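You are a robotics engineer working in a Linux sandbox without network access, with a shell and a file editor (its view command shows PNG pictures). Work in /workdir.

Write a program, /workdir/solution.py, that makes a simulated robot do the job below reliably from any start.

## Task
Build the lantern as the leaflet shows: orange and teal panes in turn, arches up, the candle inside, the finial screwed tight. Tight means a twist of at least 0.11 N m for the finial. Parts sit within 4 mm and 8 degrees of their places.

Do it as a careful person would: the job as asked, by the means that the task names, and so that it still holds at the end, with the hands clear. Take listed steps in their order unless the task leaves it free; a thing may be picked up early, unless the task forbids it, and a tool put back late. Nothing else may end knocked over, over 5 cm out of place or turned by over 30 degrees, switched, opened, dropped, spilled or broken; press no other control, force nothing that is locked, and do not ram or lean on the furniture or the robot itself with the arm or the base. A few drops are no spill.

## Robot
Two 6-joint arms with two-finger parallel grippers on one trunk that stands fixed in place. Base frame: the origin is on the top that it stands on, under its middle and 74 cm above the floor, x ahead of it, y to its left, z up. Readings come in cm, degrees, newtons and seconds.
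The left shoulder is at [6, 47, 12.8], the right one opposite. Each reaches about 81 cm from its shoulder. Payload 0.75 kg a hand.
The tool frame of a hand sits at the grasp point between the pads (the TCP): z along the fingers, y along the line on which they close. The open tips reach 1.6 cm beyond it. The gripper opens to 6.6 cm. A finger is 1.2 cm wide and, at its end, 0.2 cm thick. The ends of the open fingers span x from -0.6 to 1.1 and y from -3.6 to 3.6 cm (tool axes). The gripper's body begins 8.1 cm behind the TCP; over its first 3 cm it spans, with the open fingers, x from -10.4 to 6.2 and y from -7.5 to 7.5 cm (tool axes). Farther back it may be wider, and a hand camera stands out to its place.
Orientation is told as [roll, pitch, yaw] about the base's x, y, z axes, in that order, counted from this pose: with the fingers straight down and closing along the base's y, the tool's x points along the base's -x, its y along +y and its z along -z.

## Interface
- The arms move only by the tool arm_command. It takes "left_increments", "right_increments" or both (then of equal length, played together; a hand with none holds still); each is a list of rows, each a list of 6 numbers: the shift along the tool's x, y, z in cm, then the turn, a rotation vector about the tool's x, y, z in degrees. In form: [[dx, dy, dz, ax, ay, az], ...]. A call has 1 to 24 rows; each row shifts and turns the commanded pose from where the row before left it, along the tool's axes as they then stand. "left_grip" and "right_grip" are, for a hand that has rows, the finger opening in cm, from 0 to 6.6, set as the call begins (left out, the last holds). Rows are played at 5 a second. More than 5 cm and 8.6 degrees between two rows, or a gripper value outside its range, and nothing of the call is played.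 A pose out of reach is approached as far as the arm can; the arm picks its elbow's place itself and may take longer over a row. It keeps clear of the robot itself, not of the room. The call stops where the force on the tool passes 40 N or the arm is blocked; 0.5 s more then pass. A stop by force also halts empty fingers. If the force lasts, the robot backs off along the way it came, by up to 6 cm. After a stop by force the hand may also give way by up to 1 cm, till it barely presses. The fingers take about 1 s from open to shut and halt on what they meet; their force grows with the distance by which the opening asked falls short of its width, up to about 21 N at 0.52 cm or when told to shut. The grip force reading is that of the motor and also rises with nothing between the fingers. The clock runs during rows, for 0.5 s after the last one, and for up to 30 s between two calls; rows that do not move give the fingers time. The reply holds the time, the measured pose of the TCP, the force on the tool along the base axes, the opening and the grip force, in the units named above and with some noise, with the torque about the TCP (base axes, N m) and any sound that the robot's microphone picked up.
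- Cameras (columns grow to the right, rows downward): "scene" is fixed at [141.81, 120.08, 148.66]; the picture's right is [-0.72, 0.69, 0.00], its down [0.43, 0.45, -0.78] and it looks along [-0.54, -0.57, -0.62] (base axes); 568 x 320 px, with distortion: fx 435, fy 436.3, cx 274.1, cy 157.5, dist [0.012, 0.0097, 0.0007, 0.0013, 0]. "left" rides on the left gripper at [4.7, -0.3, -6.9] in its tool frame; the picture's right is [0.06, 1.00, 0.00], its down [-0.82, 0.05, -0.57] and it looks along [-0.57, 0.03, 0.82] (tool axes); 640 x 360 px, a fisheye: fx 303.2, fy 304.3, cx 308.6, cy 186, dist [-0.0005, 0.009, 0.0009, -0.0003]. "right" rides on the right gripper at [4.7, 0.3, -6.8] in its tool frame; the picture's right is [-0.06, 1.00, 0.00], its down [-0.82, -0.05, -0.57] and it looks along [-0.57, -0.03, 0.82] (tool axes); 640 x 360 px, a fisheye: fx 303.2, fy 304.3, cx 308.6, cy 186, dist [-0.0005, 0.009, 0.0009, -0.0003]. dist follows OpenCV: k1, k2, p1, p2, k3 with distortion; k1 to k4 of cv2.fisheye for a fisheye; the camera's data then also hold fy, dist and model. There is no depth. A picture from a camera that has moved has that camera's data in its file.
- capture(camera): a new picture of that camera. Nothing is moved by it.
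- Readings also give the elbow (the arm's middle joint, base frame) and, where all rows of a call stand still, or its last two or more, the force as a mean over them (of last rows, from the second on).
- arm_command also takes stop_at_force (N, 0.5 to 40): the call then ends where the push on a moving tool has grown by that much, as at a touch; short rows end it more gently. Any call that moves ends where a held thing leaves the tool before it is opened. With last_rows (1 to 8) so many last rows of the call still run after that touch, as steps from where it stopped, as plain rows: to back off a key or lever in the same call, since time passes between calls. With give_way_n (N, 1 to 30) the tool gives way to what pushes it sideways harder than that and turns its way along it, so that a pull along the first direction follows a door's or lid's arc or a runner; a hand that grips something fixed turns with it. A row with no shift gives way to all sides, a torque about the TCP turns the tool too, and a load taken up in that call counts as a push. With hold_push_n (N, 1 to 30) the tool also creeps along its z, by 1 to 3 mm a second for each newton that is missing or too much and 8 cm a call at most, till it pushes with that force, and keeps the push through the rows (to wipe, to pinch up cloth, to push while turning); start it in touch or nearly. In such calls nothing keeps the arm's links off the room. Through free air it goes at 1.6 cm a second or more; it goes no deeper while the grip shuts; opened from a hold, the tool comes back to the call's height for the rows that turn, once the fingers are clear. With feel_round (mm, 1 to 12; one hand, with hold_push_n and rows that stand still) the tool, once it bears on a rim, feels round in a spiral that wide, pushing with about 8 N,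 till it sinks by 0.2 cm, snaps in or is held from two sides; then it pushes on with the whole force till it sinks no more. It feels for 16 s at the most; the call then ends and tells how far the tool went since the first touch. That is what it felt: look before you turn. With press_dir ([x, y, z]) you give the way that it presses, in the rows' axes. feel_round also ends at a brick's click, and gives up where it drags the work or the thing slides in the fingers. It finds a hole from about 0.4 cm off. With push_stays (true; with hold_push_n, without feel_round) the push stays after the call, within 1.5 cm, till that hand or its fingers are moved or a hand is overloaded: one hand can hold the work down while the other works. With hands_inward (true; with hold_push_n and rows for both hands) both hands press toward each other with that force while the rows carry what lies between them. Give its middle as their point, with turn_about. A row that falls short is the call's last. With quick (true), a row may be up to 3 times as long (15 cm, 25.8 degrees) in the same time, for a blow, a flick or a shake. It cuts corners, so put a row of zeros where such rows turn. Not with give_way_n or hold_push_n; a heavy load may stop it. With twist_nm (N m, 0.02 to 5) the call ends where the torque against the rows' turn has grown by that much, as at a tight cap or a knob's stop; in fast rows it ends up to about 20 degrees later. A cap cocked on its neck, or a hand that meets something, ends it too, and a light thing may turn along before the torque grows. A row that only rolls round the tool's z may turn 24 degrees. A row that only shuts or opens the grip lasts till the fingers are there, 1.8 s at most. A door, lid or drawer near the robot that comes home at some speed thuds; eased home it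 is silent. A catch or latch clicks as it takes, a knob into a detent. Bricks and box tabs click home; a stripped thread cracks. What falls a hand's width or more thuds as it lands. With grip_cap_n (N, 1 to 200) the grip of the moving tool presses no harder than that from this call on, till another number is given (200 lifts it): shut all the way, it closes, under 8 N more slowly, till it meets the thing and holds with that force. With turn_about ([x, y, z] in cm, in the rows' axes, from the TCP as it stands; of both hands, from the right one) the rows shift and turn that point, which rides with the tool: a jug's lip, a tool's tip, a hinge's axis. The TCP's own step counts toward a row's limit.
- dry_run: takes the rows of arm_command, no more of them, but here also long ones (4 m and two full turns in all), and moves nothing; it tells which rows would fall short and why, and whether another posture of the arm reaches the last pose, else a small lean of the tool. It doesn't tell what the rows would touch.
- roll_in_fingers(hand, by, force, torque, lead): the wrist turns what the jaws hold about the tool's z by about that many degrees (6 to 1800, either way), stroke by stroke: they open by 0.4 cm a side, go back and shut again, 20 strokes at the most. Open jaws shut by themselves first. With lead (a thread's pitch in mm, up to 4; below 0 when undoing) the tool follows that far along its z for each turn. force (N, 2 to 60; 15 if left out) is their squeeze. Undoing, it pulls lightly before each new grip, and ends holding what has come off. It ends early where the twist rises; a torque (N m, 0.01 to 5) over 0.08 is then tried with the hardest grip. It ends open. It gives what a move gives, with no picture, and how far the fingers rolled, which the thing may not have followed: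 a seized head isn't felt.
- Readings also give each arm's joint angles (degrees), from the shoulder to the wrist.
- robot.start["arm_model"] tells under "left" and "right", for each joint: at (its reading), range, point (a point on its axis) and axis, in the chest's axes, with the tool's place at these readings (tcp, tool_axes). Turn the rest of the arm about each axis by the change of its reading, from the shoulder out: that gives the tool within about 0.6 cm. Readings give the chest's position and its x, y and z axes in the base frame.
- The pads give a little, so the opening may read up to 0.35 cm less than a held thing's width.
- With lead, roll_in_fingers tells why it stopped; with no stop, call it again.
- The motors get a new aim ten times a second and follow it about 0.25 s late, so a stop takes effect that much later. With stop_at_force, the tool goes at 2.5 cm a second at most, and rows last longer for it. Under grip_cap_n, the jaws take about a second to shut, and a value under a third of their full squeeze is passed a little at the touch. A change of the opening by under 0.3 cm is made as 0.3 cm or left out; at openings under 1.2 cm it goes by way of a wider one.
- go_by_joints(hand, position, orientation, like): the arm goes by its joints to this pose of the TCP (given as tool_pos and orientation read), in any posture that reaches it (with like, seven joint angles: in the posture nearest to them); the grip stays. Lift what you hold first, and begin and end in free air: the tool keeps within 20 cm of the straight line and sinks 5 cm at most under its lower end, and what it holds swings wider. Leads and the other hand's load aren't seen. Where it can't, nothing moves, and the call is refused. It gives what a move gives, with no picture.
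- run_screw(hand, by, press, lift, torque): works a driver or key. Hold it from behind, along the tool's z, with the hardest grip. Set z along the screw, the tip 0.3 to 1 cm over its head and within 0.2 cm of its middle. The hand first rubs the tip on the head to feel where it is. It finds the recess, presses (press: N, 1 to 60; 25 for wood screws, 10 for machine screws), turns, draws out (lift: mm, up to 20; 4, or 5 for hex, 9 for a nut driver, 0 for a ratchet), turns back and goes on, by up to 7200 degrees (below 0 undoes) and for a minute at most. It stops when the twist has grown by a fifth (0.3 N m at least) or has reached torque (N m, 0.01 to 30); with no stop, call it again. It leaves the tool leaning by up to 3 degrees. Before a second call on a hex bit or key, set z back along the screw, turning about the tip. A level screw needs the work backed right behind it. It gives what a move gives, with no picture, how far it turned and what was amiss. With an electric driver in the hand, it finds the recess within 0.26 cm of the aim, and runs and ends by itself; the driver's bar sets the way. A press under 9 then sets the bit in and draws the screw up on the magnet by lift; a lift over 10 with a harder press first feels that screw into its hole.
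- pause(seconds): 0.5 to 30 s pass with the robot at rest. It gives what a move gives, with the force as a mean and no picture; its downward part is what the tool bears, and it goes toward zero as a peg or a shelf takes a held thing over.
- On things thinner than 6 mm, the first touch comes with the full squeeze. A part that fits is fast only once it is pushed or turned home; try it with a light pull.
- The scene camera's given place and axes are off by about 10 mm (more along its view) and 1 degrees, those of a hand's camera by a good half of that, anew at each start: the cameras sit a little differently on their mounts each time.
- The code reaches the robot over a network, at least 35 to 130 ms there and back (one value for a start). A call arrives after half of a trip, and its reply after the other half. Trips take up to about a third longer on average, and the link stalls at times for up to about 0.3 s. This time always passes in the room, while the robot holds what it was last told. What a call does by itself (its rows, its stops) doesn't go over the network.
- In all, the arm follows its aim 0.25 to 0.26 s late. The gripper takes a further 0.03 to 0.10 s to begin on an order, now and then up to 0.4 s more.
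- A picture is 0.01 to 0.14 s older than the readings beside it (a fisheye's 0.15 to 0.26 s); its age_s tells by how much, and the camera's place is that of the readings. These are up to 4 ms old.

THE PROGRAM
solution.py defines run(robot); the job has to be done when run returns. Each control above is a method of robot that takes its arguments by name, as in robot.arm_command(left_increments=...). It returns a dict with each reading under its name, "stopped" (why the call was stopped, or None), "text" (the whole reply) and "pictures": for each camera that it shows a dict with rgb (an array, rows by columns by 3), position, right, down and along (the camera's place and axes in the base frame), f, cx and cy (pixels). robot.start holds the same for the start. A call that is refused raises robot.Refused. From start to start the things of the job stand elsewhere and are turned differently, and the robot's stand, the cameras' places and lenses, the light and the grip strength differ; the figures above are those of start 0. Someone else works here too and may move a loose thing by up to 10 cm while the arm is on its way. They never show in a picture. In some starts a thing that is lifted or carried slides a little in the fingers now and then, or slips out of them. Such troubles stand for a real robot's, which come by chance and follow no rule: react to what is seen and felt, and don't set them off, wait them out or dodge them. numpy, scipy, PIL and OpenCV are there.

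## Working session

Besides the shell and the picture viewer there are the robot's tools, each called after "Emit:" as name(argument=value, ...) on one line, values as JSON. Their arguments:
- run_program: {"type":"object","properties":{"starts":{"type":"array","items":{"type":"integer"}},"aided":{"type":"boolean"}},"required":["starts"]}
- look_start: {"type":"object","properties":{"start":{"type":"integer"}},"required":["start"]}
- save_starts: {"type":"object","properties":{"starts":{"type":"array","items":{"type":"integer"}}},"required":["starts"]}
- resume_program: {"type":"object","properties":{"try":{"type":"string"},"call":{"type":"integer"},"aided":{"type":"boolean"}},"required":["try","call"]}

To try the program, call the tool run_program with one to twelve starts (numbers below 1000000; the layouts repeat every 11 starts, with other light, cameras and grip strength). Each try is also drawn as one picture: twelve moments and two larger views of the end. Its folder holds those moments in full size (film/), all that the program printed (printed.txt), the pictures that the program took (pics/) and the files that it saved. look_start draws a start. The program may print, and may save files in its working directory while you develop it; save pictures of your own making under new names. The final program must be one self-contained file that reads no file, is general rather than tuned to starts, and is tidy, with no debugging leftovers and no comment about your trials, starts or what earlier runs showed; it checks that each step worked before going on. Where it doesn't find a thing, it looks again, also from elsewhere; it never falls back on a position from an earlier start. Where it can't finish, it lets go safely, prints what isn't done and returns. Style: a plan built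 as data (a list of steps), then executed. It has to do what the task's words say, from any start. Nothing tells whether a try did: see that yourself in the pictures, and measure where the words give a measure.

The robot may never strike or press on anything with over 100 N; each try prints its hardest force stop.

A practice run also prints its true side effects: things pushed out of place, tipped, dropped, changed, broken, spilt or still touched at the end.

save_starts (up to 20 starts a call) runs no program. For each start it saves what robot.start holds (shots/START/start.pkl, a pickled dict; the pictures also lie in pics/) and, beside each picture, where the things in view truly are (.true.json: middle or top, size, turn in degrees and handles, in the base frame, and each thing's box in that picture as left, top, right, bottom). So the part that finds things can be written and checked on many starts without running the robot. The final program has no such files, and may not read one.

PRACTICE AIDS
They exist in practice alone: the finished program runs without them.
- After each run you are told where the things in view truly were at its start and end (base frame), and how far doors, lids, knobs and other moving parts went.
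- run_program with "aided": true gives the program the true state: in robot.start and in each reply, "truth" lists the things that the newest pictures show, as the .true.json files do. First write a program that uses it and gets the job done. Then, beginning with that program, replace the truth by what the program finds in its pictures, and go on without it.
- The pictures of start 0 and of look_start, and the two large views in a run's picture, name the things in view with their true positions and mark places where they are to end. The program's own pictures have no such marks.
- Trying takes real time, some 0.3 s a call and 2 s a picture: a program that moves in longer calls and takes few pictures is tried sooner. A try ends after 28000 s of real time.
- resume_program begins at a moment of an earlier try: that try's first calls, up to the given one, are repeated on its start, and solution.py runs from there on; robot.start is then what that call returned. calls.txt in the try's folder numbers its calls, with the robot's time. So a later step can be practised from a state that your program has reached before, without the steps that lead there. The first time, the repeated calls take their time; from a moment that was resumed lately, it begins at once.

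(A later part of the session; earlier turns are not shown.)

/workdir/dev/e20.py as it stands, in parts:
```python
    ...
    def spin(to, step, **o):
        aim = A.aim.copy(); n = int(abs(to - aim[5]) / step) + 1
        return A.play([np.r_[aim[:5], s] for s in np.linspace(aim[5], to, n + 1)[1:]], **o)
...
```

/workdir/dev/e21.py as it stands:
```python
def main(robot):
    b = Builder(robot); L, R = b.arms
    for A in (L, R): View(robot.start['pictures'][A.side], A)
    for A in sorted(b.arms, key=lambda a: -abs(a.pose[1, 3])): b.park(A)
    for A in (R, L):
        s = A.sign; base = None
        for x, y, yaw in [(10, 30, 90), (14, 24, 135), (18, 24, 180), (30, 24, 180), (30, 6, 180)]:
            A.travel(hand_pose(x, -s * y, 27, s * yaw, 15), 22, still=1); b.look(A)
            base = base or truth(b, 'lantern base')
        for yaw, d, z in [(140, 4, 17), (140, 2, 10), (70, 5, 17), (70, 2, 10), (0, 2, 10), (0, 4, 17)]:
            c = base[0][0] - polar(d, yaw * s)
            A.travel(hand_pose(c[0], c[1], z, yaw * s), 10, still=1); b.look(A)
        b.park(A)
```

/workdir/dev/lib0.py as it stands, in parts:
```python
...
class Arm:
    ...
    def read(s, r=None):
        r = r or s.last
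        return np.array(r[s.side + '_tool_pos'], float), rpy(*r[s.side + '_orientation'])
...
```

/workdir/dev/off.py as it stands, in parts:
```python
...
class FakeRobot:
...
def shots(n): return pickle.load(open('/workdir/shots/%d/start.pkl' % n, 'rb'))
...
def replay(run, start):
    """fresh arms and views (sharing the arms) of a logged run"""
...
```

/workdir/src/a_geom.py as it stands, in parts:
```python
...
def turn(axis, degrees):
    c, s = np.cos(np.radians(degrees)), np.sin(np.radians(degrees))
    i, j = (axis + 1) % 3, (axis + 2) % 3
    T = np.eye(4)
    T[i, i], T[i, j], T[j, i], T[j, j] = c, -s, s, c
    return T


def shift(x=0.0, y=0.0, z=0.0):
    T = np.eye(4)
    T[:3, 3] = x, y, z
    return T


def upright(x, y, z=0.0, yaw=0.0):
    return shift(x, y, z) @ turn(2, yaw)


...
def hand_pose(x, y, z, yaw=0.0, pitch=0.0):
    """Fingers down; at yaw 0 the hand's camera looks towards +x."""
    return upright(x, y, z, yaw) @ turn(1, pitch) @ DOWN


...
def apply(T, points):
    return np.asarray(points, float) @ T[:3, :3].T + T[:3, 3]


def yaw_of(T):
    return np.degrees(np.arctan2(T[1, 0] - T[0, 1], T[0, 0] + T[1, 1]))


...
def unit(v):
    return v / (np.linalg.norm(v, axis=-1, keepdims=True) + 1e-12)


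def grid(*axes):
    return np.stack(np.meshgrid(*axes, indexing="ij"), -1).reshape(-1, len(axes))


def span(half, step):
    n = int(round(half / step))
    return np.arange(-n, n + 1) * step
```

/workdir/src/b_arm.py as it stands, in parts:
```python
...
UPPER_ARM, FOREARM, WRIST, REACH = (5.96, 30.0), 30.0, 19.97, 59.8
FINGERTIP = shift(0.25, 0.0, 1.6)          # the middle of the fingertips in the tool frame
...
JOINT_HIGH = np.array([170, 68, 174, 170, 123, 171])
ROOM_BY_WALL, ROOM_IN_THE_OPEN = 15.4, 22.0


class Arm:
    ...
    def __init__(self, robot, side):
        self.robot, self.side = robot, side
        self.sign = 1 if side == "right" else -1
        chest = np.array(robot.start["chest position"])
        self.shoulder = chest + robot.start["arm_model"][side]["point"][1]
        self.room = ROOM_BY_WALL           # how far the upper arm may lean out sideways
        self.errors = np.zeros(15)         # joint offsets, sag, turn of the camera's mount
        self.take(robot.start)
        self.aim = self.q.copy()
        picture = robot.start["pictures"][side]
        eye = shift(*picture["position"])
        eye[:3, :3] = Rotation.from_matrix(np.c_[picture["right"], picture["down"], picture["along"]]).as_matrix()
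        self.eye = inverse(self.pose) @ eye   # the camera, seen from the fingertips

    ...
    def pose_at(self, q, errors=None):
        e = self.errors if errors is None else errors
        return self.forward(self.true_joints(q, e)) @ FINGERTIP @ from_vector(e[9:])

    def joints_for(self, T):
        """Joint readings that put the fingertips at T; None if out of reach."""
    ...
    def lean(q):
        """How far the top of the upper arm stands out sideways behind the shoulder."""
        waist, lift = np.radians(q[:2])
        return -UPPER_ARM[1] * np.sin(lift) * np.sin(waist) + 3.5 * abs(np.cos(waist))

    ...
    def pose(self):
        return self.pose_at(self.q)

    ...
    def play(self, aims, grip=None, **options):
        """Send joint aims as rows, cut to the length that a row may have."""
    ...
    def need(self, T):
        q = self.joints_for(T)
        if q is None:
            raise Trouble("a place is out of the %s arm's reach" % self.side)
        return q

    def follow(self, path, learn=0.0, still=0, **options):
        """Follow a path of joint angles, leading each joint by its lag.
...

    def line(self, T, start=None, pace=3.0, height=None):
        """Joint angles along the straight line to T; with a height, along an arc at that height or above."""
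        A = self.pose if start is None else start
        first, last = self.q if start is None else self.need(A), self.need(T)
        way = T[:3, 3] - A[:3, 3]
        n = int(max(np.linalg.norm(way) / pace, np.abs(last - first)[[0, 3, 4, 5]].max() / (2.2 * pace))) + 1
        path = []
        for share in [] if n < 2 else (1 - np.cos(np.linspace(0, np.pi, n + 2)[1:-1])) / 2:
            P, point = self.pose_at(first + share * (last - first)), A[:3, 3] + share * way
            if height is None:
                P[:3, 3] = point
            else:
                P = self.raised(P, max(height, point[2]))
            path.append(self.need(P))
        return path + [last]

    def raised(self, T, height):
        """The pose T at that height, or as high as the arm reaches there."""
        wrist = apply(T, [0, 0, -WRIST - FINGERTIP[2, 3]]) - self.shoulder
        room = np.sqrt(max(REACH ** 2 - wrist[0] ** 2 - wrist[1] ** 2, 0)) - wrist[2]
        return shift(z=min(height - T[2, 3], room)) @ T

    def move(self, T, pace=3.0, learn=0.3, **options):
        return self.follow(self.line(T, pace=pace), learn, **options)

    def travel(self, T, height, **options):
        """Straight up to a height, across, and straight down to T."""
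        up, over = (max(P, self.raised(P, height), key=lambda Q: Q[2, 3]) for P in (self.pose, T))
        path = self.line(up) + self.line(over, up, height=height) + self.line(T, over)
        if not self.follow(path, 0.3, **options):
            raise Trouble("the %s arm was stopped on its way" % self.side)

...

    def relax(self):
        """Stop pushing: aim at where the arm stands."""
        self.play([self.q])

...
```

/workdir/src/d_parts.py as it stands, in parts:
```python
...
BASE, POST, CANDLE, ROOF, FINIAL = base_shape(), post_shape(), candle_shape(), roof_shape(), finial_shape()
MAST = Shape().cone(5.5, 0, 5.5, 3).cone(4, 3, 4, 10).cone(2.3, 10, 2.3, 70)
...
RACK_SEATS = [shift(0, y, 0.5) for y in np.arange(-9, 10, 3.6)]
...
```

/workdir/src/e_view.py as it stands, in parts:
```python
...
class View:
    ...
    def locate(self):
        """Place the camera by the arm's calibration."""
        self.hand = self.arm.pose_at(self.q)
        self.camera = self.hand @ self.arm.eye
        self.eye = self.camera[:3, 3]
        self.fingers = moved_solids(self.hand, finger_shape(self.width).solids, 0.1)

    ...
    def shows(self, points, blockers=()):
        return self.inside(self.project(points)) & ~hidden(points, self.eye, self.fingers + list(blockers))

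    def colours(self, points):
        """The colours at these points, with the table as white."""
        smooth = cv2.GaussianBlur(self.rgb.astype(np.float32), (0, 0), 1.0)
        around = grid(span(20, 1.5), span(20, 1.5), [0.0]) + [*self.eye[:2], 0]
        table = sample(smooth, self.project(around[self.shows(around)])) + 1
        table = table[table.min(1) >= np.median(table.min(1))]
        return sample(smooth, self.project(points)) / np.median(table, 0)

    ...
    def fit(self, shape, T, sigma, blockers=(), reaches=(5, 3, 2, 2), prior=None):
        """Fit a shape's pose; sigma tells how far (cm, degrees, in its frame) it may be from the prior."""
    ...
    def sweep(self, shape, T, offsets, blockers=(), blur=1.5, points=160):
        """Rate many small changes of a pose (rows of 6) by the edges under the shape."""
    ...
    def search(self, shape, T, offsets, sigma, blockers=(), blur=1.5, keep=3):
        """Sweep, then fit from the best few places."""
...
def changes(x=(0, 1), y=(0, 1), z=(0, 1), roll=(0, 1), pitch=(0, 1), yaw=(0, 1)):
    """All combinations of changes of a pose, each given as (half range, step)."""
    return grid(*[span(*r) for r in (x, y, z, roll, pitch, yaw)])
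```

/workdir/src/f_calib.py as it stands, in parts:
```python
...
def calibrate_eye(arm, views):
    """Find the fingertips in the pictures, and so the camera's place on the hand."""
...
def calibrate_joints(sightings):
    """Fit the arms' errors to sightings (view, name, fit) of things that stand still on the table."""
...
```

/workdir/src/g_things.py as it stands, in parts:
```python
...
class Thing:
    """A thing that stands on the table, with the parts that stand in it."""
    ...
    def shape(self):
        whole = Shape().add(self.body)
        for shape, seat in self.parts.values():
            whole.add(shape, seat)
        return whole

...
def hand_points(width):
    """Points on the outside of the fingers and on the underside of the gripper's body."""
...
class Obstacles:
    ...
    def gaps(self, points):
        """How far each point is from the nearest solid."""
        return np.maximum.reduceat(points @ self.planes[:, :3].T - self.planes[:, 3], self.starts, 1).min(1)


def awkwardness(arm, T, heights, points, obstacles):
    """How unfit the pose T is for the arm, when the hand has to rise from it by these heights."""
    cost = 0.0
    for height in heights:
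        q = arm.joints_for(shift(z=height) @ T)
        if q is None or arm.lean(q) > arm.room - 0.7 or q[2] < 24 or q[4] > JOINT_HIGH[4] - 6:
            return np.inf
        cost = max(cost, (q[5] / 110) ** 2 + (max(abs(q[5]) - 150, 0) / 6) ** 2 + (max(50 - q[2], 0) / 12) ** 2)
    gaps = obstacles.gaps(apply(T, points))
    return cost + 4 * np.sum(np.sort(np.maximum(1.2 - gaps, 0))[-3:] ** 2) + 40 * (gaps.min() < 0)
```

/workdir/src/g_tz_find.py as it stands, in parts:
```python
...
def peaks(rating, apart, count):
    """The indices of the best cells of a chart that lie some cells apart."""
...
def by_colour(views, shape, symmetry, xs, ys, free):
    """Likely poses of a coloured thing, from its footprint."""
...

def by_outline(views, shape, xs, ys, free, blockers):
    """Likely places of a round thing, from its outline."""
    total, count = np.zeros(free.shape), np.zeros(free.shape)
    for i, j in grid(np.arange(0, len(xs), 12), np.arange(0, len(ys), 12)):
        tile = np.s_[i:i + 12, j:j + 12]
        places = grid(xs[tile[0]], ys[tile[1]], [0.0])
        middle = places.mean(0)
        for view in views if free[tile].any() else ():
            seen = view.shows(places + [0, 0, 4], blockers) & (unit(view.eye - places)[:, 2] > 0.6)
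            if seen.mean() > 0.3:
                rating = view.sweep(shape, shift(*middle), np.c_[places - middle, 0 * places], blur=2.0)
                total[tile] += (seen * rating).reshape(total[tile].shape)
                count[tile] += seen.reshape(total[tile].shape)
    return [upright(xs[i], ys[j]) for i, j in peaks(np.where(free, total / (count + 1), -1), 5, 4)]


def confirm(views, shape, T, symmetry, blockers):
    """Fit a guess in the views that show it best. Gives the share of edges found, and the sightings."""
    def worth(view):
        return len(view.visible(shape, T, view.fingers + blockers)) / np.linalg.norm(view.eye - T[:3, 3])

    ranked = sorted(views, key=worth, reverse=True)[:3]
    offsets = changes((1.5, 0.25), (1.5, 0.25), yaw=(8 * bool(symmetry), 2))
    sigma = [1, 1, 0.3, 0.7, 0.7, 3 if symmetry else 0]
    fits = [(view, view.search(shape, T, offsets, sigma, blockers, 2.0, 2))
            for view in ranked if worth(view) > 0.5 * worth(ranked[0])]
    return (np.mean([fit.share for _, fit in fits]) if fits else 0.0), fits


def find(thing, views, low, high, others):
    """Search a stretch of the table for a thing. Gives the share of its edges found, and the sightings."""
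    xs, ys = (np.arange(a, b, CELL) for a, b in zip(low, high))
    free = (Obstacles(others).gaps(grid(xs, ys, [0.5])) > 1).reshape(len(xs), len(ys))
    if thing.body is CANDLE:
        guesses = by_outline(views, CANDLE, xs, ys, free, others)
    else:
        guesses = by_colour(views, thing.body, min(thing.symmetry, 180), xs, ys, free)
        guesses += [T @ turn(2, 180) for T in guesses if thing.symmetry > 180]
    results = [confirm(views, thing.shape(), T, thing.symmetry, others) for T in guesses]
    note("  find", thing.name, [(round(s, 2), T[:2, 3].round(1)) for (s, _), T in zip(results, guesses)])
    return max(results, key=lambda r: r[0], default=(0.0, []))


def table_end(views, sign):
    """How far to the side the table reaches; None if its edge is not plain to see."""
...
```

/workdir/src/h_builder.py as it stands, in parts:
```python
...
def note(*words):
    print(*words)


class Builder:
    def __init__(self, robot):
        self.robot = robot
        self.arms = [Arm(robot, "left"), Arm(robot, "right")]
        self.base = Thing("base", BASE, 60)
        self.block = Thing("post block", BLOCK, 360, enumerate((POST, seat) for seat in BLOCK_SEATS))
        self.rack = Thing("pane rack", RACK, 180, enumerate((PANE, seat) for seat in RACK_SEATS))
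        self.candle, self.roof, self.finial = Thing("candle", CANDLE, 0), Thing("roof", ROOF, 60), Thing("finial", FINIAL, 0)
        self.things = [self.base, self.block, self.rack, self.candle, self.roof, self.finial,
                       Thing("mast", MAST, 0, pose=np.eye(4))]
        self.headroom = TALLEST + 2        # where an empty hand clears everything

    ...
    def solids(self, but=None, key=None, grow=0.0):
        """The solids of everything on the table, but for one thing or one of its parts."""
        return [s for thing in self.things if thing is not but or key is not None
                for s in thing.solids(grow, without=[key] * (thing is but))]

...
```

View /workdir/tmp/m.png

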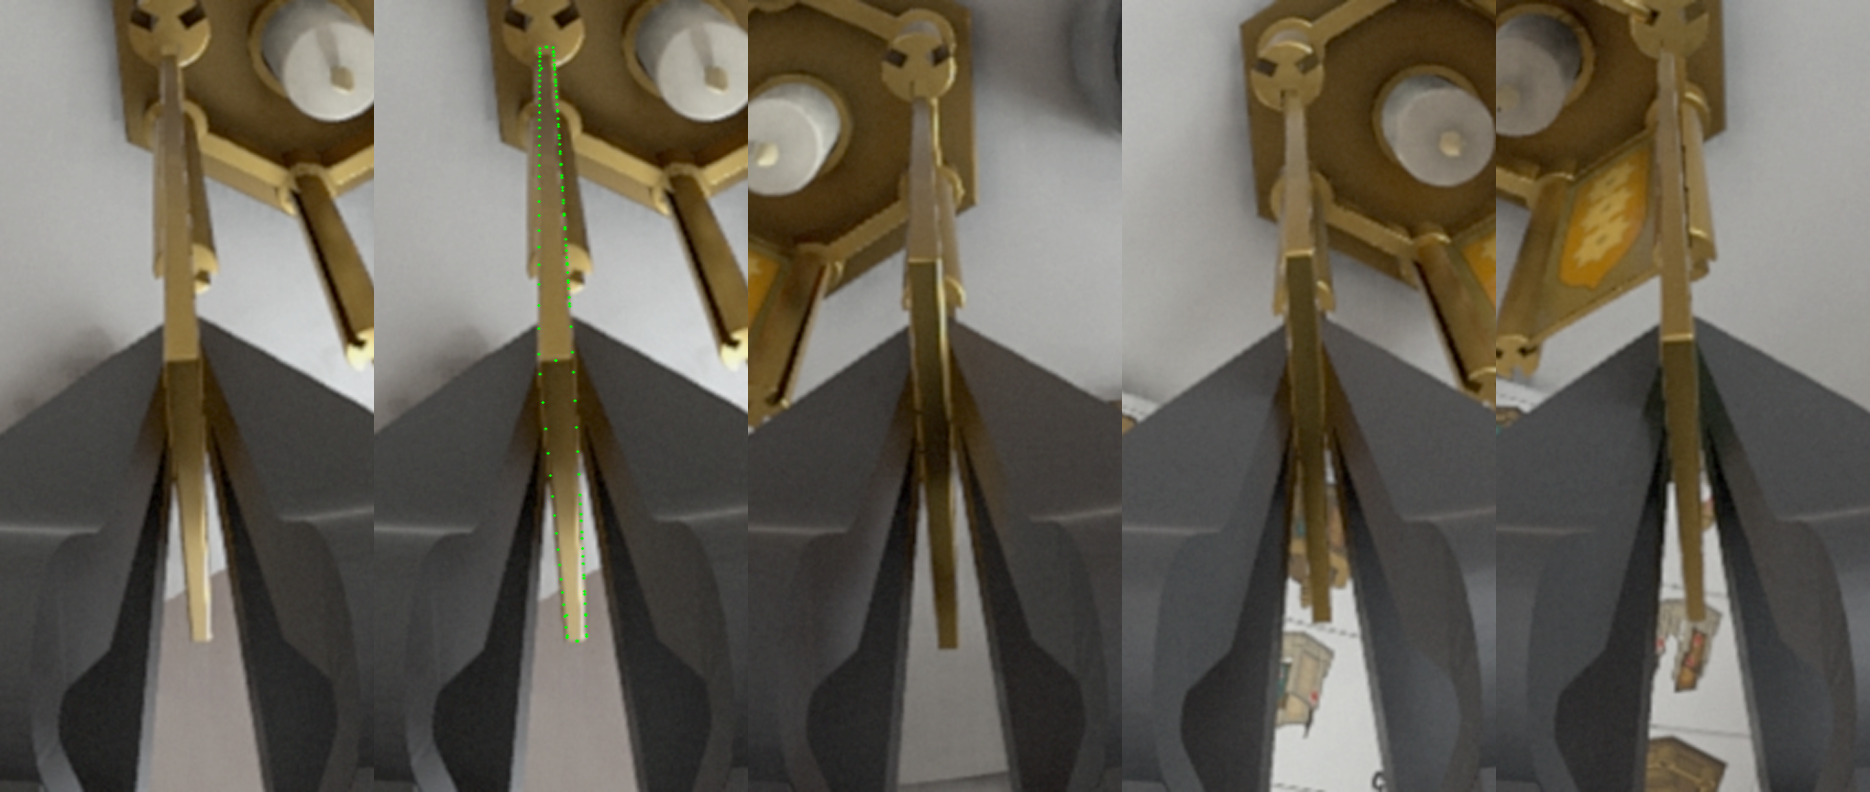

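```bash
cd /workdir; cp -r src tmp/src_old; python - <<'E'
import re
p='src/b_arm.py'; s=open(p).read()
s=s.replace("ROOM_BY_WALL, ROOM_IN_THE_OPEN = 15.4, 22.0\n","LEAST_ROOM, MOST_ROOM = 10.0, 23.0         # for the upper arm to lean out sideways\n")
s=s.replace("""        self.room = ROOM_BY_WALL           # how far the upper arm may lean out sideways
""","""        self.room = LEAST_ROOM
        self.load = None                   # the part in the hand
""")
old=s[s.index("    def line(self"):s.index("    def move(self")]
new='''    def line(self, T, start=None, pace=3.0, height=None):
        """Joint angles along the straight line to T; with a height, along an arc as near that height as can be."""
        A = self.pose if start is None else start
        first, last = self.q if start is None else self.need(A), self.need(T)
        way = T[:3, 3] - A[:3, 3]
        n = int(max(np.linalg.norm(way) / pace, np.abs(last - first)[[0, 3, 4, 5]].max() / (2.2 * pace))) + 1
        path = []
        for share in [] if n < 2 else (1 - np.cos(np.linspace(0, np.pi, n + 2)[1:-1])) / 2:
            between = first + share * (last - first)
            P, point = self.pose_at(between), A[:3, 3] + share * way
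            if height is None:
                P[:3, 3] = point
            else:
                P = self.raised(clear_of_mast(P), max(height, point[2]))
            q = self.joints_for(P)
            path.append(between if q is None else q)
        return path + [last]

    def raised(self, T, height):
        """The pose T at that height, or as high as the arm gets there."""
        wrist = apply(T, [0, 0, -WRIST - FINGERTIP[2, 3]]) - self.shoulder
        top = min(height - T[2, 3], np.sqrt(max(REACH ** 2 - wrist[0] ** 2 - wrist[1] ** 2, 0)) - wrist[2])
        for rise in np.arange(top, min(top, 0) - 0.1, -0.5):
            if self.joints_for(shift(z=rise) @ T) is not None:
                return shift(z=rise) @ T
        return T

'''
s=s.replace(old,new)
s=s.replace('''        path = self.line(up) + self.line(over, up, height=height) + self.line(T, over)
        if not self.follow(path, 0.3, **options):
''','''        rise = self.line(up) if up[2, 3] > self.pose[2, 3] + 0.05 else []
        path = rise + self.line(over, up if rise else None, height=height) + self.line(T, over)
        if not self.follow(path, 0.3, **options):
''')
s=s.replace('''    def relax(self):''','''    def spin(self, angle, pace=7.5, **options):
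        """Turn the last joint alone to an angle, counted clockwise as seen from the wrist."""
        goal = self.sign * angle
        steps = np.linspace(self.aim[5], goal, int(abs(goal - self.aim[5]) / pace) + 2)[1:]
        return self.play([np.r_[self.aim[:5], a] for a in steps], **options)

    def relax(self):''')
open(p,'w').write(s)

p='src/g_things.py'; s=open(p).read()
s=s.replace('''def awkwardness(''','''def clear_of_mast(T):
    """The hand's pose T, shifted away from the mast if it comes too near."""
    mast, points = Obstacles(MAST.solids), hand_points(6.6)
    while mast.gaps(apply(T, points)).min() < 1.5:
        T = shift(*0.3 * unit(T[:2, 3])) @ T
    return T


def level(T):
    return upright(T[0, 3], T[1, 3], 0, yaw_of(T))


def awkwardness(''')
open(p,'w').write(s)
E
cat > tmp/t.py <<'E'
exec(open('/workdir/dev/off.py').read())
b=Builder(FakeRobot(shots(0))); A=b.arms[1]; A.room=99
for p in [(10,30,27,90,15),(10,26,27,90,15),(12,25,27,90,10),(10,26,27,90,25),(14,24,27,135,15),(18,24,27,180,15),(30,24,27,180,15),(30,6,27,180,15),(24,29,22,20,0),(25,28,22,20,0),(25,28,27,20,0),(22,24,27,90,15),(8,20,27,150,15),(24,30,27,60,0),(20,20,27,0,0)]:
    q=A.joints_for(hand_pose(p[0],-p[1],*p[2:])); print(p,q,None if q is None else A.lean(q).round(1))
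E
python tmp/t.py
```

```text
(10, 30, 27, 90, 15) [ 80.04  -23.289 103.582  -2.819 114.465 -10.796] 12.3
(10, 26, 27, 90, 15) [ 81.501 -15.981  97.376  -2.389 113.43   -9.164] 8.7
(12, 25, 27, 90, 10) [ 76.985 -16.68   97.181  -2.374 109.231 -13.606] 9.2
(10, 26, 27, 90, 25) [ 82.474  -9.788  93.92   -3.688 120.626  -8.709] 5.5
(14, 24, 27, 135, 15) [ 81.836 -15.473  96.908 -12.53  107.295 -55.986] 8.4
(18, 24, 27, 180, 15) [  74.953  -22.1    102.638  -14.538   95.309 -106.927] 11.8
(30, 24, 27, 180, 15) [  51.679  -11.89    93.483  -11.718   88.995 -129.082] 7.0
(30, 6, 27, 180, 15) [  66.085   20.887   51.521  -13.95   101.064 -117.389] -8.4
(24, 29, 22, 20, 0) [ 44.764 -19.317 108.386  -0.     90.931  24.764] 9.5
(25, 28, 22, 20, 0) [ 44.777 -16.653 106.041  -0.     90.612  24.777] 8.5
(25, 28, 27, 20, 0) [ 44.777 -15.776  95.64   -0.    100.136  24.777] 8.2
(22, 24, 27, 90, 15) [ 60.959  -4.986  86.231  -7.775 111.756 -31.103] 4.0
(8, 20, 27, 150, 15) [ 95.79  -10.491  92.083 -12.676 106.916 -57.008] 5.8
(24, 30, 27, 60, 0) [ 43.528 -19.652  99.063   0.    100.589 -16.472] 9.5
(20, 20, 27, 0, 0) [62.168 -9.368 89.386 -0.    99.982 62.168] 6.0
```

```bash
cd /workdir; python - <<'E'
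p='src/g_tz_find.py'; s=open(p).read()
old=s[s.index("def by_outline("):s.index("def confirm(")]
new='''def by_outline(views, shape, xs, ys, free, blockers):
    """Likely places of a small round thing, from its outline in each view."""
    ratings = np.zeros((len(views), *free.shape))
    for i, j in grid(np.arange(0, len(xs), 12), np.arange(0, len(ys), 12)):
        tile = np.s_[i:i + 12, j:j + 12]
        places = grid(xs[tile[0]], ys[tile[1]], [0.0])
        middle = places.mean(0)
        for view, rating in zip(views, ratings) if free[tile].any() else ():
            seen = view.shows(places + [0, 0, 2], blockers) & (unit(view.eye - places)[:, 2] > 0.6)
            if seen.mean() > 0.3:
                found = view.sweep(shape, shift(*middle), np.c_[places - middle, 0 * places], blur=1.5, points=60)
                rating[tile] = (seen * found).reshape(rating[tile].shape)
    rating = np.linalg.norm([cv2.dilate(r, np.ones((5, 5))) + 0.1 * r for r in ratings], 4, axis=0)
    return [upright(xs[i], ys[j]) for i, j in peaks(np.where(free, rating, -1), 6, 5)]


'''
s=s.replace(old,new)
s=s.replace('''    if thing.body is CANDLE:
        guesses = by_outline(views, CANDLE, xs, ys, free, others)
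    else:
        guesses = by_colour(views, thing.body, min(thing.symmetry, 180), xs, ys, free)
        guesses += [T @ turn(2, 180) for T in guesses if thing.symmetry > 180]
''','''    if thing.symmetry:
        guesses = by_colour(views, thing.body, min(thing.symmetry, 180), xs, ys, free)
        guesses += [T @ turn(2, 180) for T in guesses if thing.symmetry > 180]
    else:
        guesses = by_outline(views, thing.body, xs, ys, free, others)
''')
s=s.replace("[(round(s, 2), T[:2, 3].round(1))","[(round(float(s), 2), T[:2, 3].round(1).tolist())")
s+='''

def tint(views, T, blockers):
    """How much more teal than orange the glass of a pane looks."""
    tints = []
    for view in views:
        points = apply(T, grid(span(1.6, 0.4), [0.0], np.arange(1.5, 9.5, 0.5)))
        points = points[view.shows(points, blockers) & (np.abs(unit(view.eye - points) @ T[:3, 1]) > 0.25)]
        if len(points):
            c = view.colours(points)
            tints += list((c[:, 2] - c[:, 0]) / (c.sum(1) + 0.05))
    return np.percentile(tints, 70) if len(tints) > 10 else np.nan
'''
open(p,'w').write(s)
E
cat > dev/t_find.py <<'E'
exec(open('/workdir/dev/off.py').read())
import time
VERB=len(sys.argv)>2
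if not VERB: note=lambda *a:0
def true_poses(tr):
    g=lambda n:[t for t in tr if n in t['name']]; out={}
    for name,key in (('base','lantern base'),('candle','candle'),('roof','roof'),('finial','finial')):
        t=g(key)[-1]; out[name]=np.r_[t['centre'][:2],t['yaw']]
    P=g('lantern post'); out['post block']=np.r_[np.mean([t['centre'][:2] for t in P],0),P[0]['yaw']]
    P=g('e pane')+g('l pane'); out['pane rack']=np.r_[np.mean([t['centre'][:2] for t in P],0),P[0]['yaw']]
    return out
for st in eval(sys.argv[1]):
    b,W,tr=replay(28,st); TP=true_poses(tr); t0=time.time(); S=[]; line='%d'%st
    for A in b.arms:
        vs=[v for v in W if v.arm is A]; f=calibrate_eye(A,vs[:6])
        sh,fits=find(b.base,vs[5:6],(6,-16),(30,16),MAST.solids); base=fits[0][1].pose; base=upright(*base[:2,3],0,yaw_of(base))
        for v in vs[6:]:
            f=v.search(BASE,base,changes((2.5,.25),(2.5,.25),(1,.5),yaw=(4,2)),[2,2,2,4,4,4],blur=2.5,keep=2)
            if f.share>.6: S.append((v,'base',f))
    P,r=calibrate_joints(S); b.base.pose=P['base']
    for v in W: v.locate()
    SV=W[2:7]+W[13:18]; things=(b.rack,b.block,b.roof,b.finial,b.candle); e0={}
    for thing in things:
        sh,fits=max((find(thing,[v for v in SV if v.arm is A],(-8,min(0,-46*A.sign)),(40,max(0,-46*A.sign)),b.solids()) for A in b.arms),key=lambda r:r[0])
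        T=max(fits,key=lambda f:f[1].count)[1].pose; thing.pose=level(T); t=TP[thing.name]; e0[thing.name]=sh,np.hypot(*(T[:2,3]-t[:2]))
        if thing.symmetry:
            for v,f in fits:
                f=v.fit(thing.shape(),f.pose,[2,2,2,3,3,3],b.solids(thing))
                if f.share>.6: S.append((v,thing.name,f))
    P,r=calibrate_joints(S); line+=' n%d cost%.0f'%(len(S),r.cost)
    for v in W: v.locate()
    off=P['base'][:2,3]-TP['base'][:2]; line+=' off%s'%off.round(1)
    for thing in things:
        thing.pose=P.get(thing.name,thing.pose); line+=' | %s %.2f %.1f>%.1f'%(thing.name[-4:],*e0[thing.name],np.hypot(*(thing.pose[:2,3]-TP[thing.name][:2])))
    tn=[tint(SV,b.rack.pose@s,b.solids(b.rack,k)) for k,s in enumerate(RACK_SEATS)]
    print(line,np.round([table_end([v for v in SV if v.arm is A],A.sign) for A in b.arms],1),np.round(tn,2),'%.0fs'%(time.time()-t0),flush=True)
E
(python dev/t_find.py "[110,111,112,113,114]" > tmp/f1.txt 2>&1) & (python dev/t_find.py "[115,116,118,119,120]" > tmp/f2.txt 2>&1); wait; cat tmp/f1.txt tmp/f2.txt
```

```text
110 n21 cost425 off[3.2 0.4] | rack 0.75 0.2>1.2 | lock 0.80 1.1>1.1 | roof 0.82 0.2>2.0 | nial 0.92 1.3>1.3 | ndle 0.74 1.2>1.2 [55.  63.8] [-0.24 -0.31 -0.37  0.2   0.25  0.11] 41s
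111 n20 cost134 off[-0.1 -0.1] | rack 0.67 0.8>1.5 | lock 0.79 0.1>0.5 | roof 0.82 0.8>1.5 | nial 0.92 0.5>0.5 | ndle 0.82 0.3>0.3 [57.8 62.5] [-0.25 -0.35 -0.36  0.03  0.12  0.11] 47s
112 n21 cost420 off[-0.1  0.5] | rack 0.72 1.0>1.4 | lock 0.77 0.8>2.7 | roof 0.85 1.2>1.6 | nial 0.92 1.3>1.3 | ndle 0.74 1.2>1.2 [57.  61.2] [ 0.17  0.08  0.02 -0.29 -0.29 -0.23] 53s
113 n20 cost153 off[ 2.1 -0. ] | rack 0.73 0.9>1.9 | lock 0.76 0.5>1.8 | roof 0.83 0.7>1.1 | nial 0.95 1.0>1.0 | ndle 0.75 0.8>0.8 [60.8 55.6] [-0.14 -0.24 -0.25  0.04  0.11  0.03] 49s
114 n21 cost375 off[0.7 0.5] | rack 0.70 1.1>3.0 | lock 0.78 0.6>0.9 | roof 0.85 1.0>3.4 | nial 0.91 0.6>0.6 | ndle 0.75 0.7>0.7 [62.5 52.8] [-0.17 -0.15 -0.17  0.01  0.07  0.06] 50s
115 n21 cost327 off[-0.3  0.7] | rack 0.69 1.2>0.9 | lock 0.75 0.7>1.4 | roof 0.82 1.2>1.3 | nial 0.95 0.2>0.2 | ndle 0.87 0.4>0.4 [62.6 55.5] [-0.21 -0.28 -0.25  0.12 -0.04  0.01] 41s
116 n21 cost297 off[-0.6 -0.3] | rack 0.71 0.9>0.9 | lock 0.69 1.6>2.5 | roof 0.85 0.6>0.9 | nial 0.90 0.7>0.7 | ndle 0.70 0.8>0.8 [55.9 60.5] [-0.07 -0.32 -0.27 -0.03 -0.04 -0.02] 59s
118 n20 cost451 off[ 1.  -0.7] | rack 0.80 1.0>2.8 | lock 0.77 0.5>1.9 | roof 0.87 1.0>2.8 | nial 0.95 0.7>0.7 | ndle 0.75 0.6>0.6 [54. 62.] [-0.21 -0.3  -0.31  0.11  0.03  0.29] 51s
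119 n21 cost397 off[1.4 0.3] | rack 0.74 0.8>0.6 | lock 0.78 0.7>2.3 | roof 0.84 0.7>1.2 | nial 0.92 1.5>1.5 | ndle 0.81 0.9>0.9 [56.2 62.2] [ 0.18  0.01 -0.26 -0.26 -0.27 -0.22] 55s
120 n21 cost327 off[-0.9  0.2] | rack 0.75 0.4>1.4 | lock 0.81 1.2>2.4 | roof 0.84 0.3>1.7 | nial 0.93 0.8>0.8 | ndle 0.81 1.2>1.2 [58.2 63.8] [ 0.22  0.17  0.06 -0.23 -0.25 -0.27] 49s
```

```bash
cd /workdir; python - <<'E'
p='src/g_tz_find.py'; s=open(p).read()
s=s[:s.index("def tint(")]+'''def tints(views, rack):
    """How much more teal than orange each pane in the rack looks."""
    seen = {key: [] for key in rack.parts}
    glass = grid(span(1.5, 0.3), [0.0], np.arange(2, 9, 0.4))
    for view in views:
        fit = view.search(rack.shape(), rack.pose, changes((2, 0.25), (2, 0.25)), [1, 1, 0.5, 1, 1, 2], blur=2.0, keep=2)
        placed = Thing(rack.name, rack.body, rack.symmetry, rack.parts, fit.pose)
        for key, (_, seat) in rack.parts.items() if fit.share > 0.55 else ():
            points = apply(fit.pose @ seat, glass)
            facing = np.abs(unit(view.eye - points) @ fit.pose[:3, 1]) > 0.2
            points = points[facing & view.shows(points, placed.solids(0.1, without=[key]))]
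            if len(points):
                c = view.colours(points)
                seen[key] += list((c[:, 2] - c[:, 0]) / (c.sum(1) + 0.05))
    note("  tints", [len(v) for v in seen.values()])
    return {key: np.percentile(values, 70) for key, values in seen.items() if len(values) > 20}
'''
open(p,'w').write(s)
E
cat > dev/t_tint.py <<'E'
exec(open('/workdir/dev/off.py').read())
for st in eval(sys.argv[1]):
    b,W,tr=replay(28,st); S=[]
    A=b.arms[st%11 in (3,4,5)]
    vs=[v for v in W if v.arm is A]; f=calibrate_eye(A,vs[:6]); _n=note; note=lambda *a:0
    sh,fits=find(b.base,vs[5:6],(6,-16),(30,16),MAST.solids); base=level(fits[0][1].pose)
    for v in vs[6:]:
        f=v.search(BASE,base,changes((2.5,.25),(2.5,.25),(1,.5),yaw=(4,2)),[2,2,2,4,4,4],blur=2.5,keep=2)
        if f.share>.6: S.append((v,'base',f))
    P,r=calibrate_joints(S); b.base.pose=P['base']
    for v in W: v.locate()
    sh,fits=find(b.rack,vs[1:6],(-8,min(0,-46*A.sign)),(40,max(0,-46*A.sign)),b.solids()); b.rack.pose=level(max(fits,key=lambda f:f[1].count)[1].pose); note=_n
    print(st,np.round(list(tints(vs[1:6],b.rack).values()),2),flush=True)
E
(python dev/t_tint.py "[110,111,112,113,114]" > tmp/f1.txt 2>&1) & (python dev/t_tint.py "[115,116,118,119,120]" > tmp/f2.txt 2>&1); wait; cat tmp/f1.txt tmp/f2.txt
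```

```text
  tints [612, 375, 121, 263, 82, 261]
110 [-0.3  -0.32 -0.37  0.02  0.25  0.11]
  tints [516, 352, 123, 275, 350, 355]
111 [-0.3  -0.35 -0.36  0.03  0.09  0.08]
  tints [96, 132, 198, 344, 475, 710]
112 [ 0.21  0.14  0.04 -0.27 -0.24 -0.24]
  tints [541, 542, 375, 396, 221, 358]
113 [-0.23 -0.22 -0.24  0.05  0.09  0.03]
  tints [687, 641, 389, 396, 186, 499]
114 [-0.15 -0.19 -0.22  0.06  0.12  0.06]
  tints [524, 380, 374, 166, 397, 594]
115 [-0.23 -0.27 -0.25  0.07  0.03  0.04]
  tints [233, 867, 750, 179, 142, 0]
116 [-0.36 -0.32 -0.28 -0.03 -0.06]
  tints [487, 577, 346, 90, 206, 226]
118 [-0.34 -0.34 -0.32  0.19  0.02  0.09]
  tints [133, 32, 0, 487, 654, 402]
119 [ 0.2   0.15 -0.24 -0.27 -0.27]
  tints [169, 126, 108, 340, 928, 562]
120 [ 0.17  0.18  0.1  -0.25 -0.26 -0.28]
```

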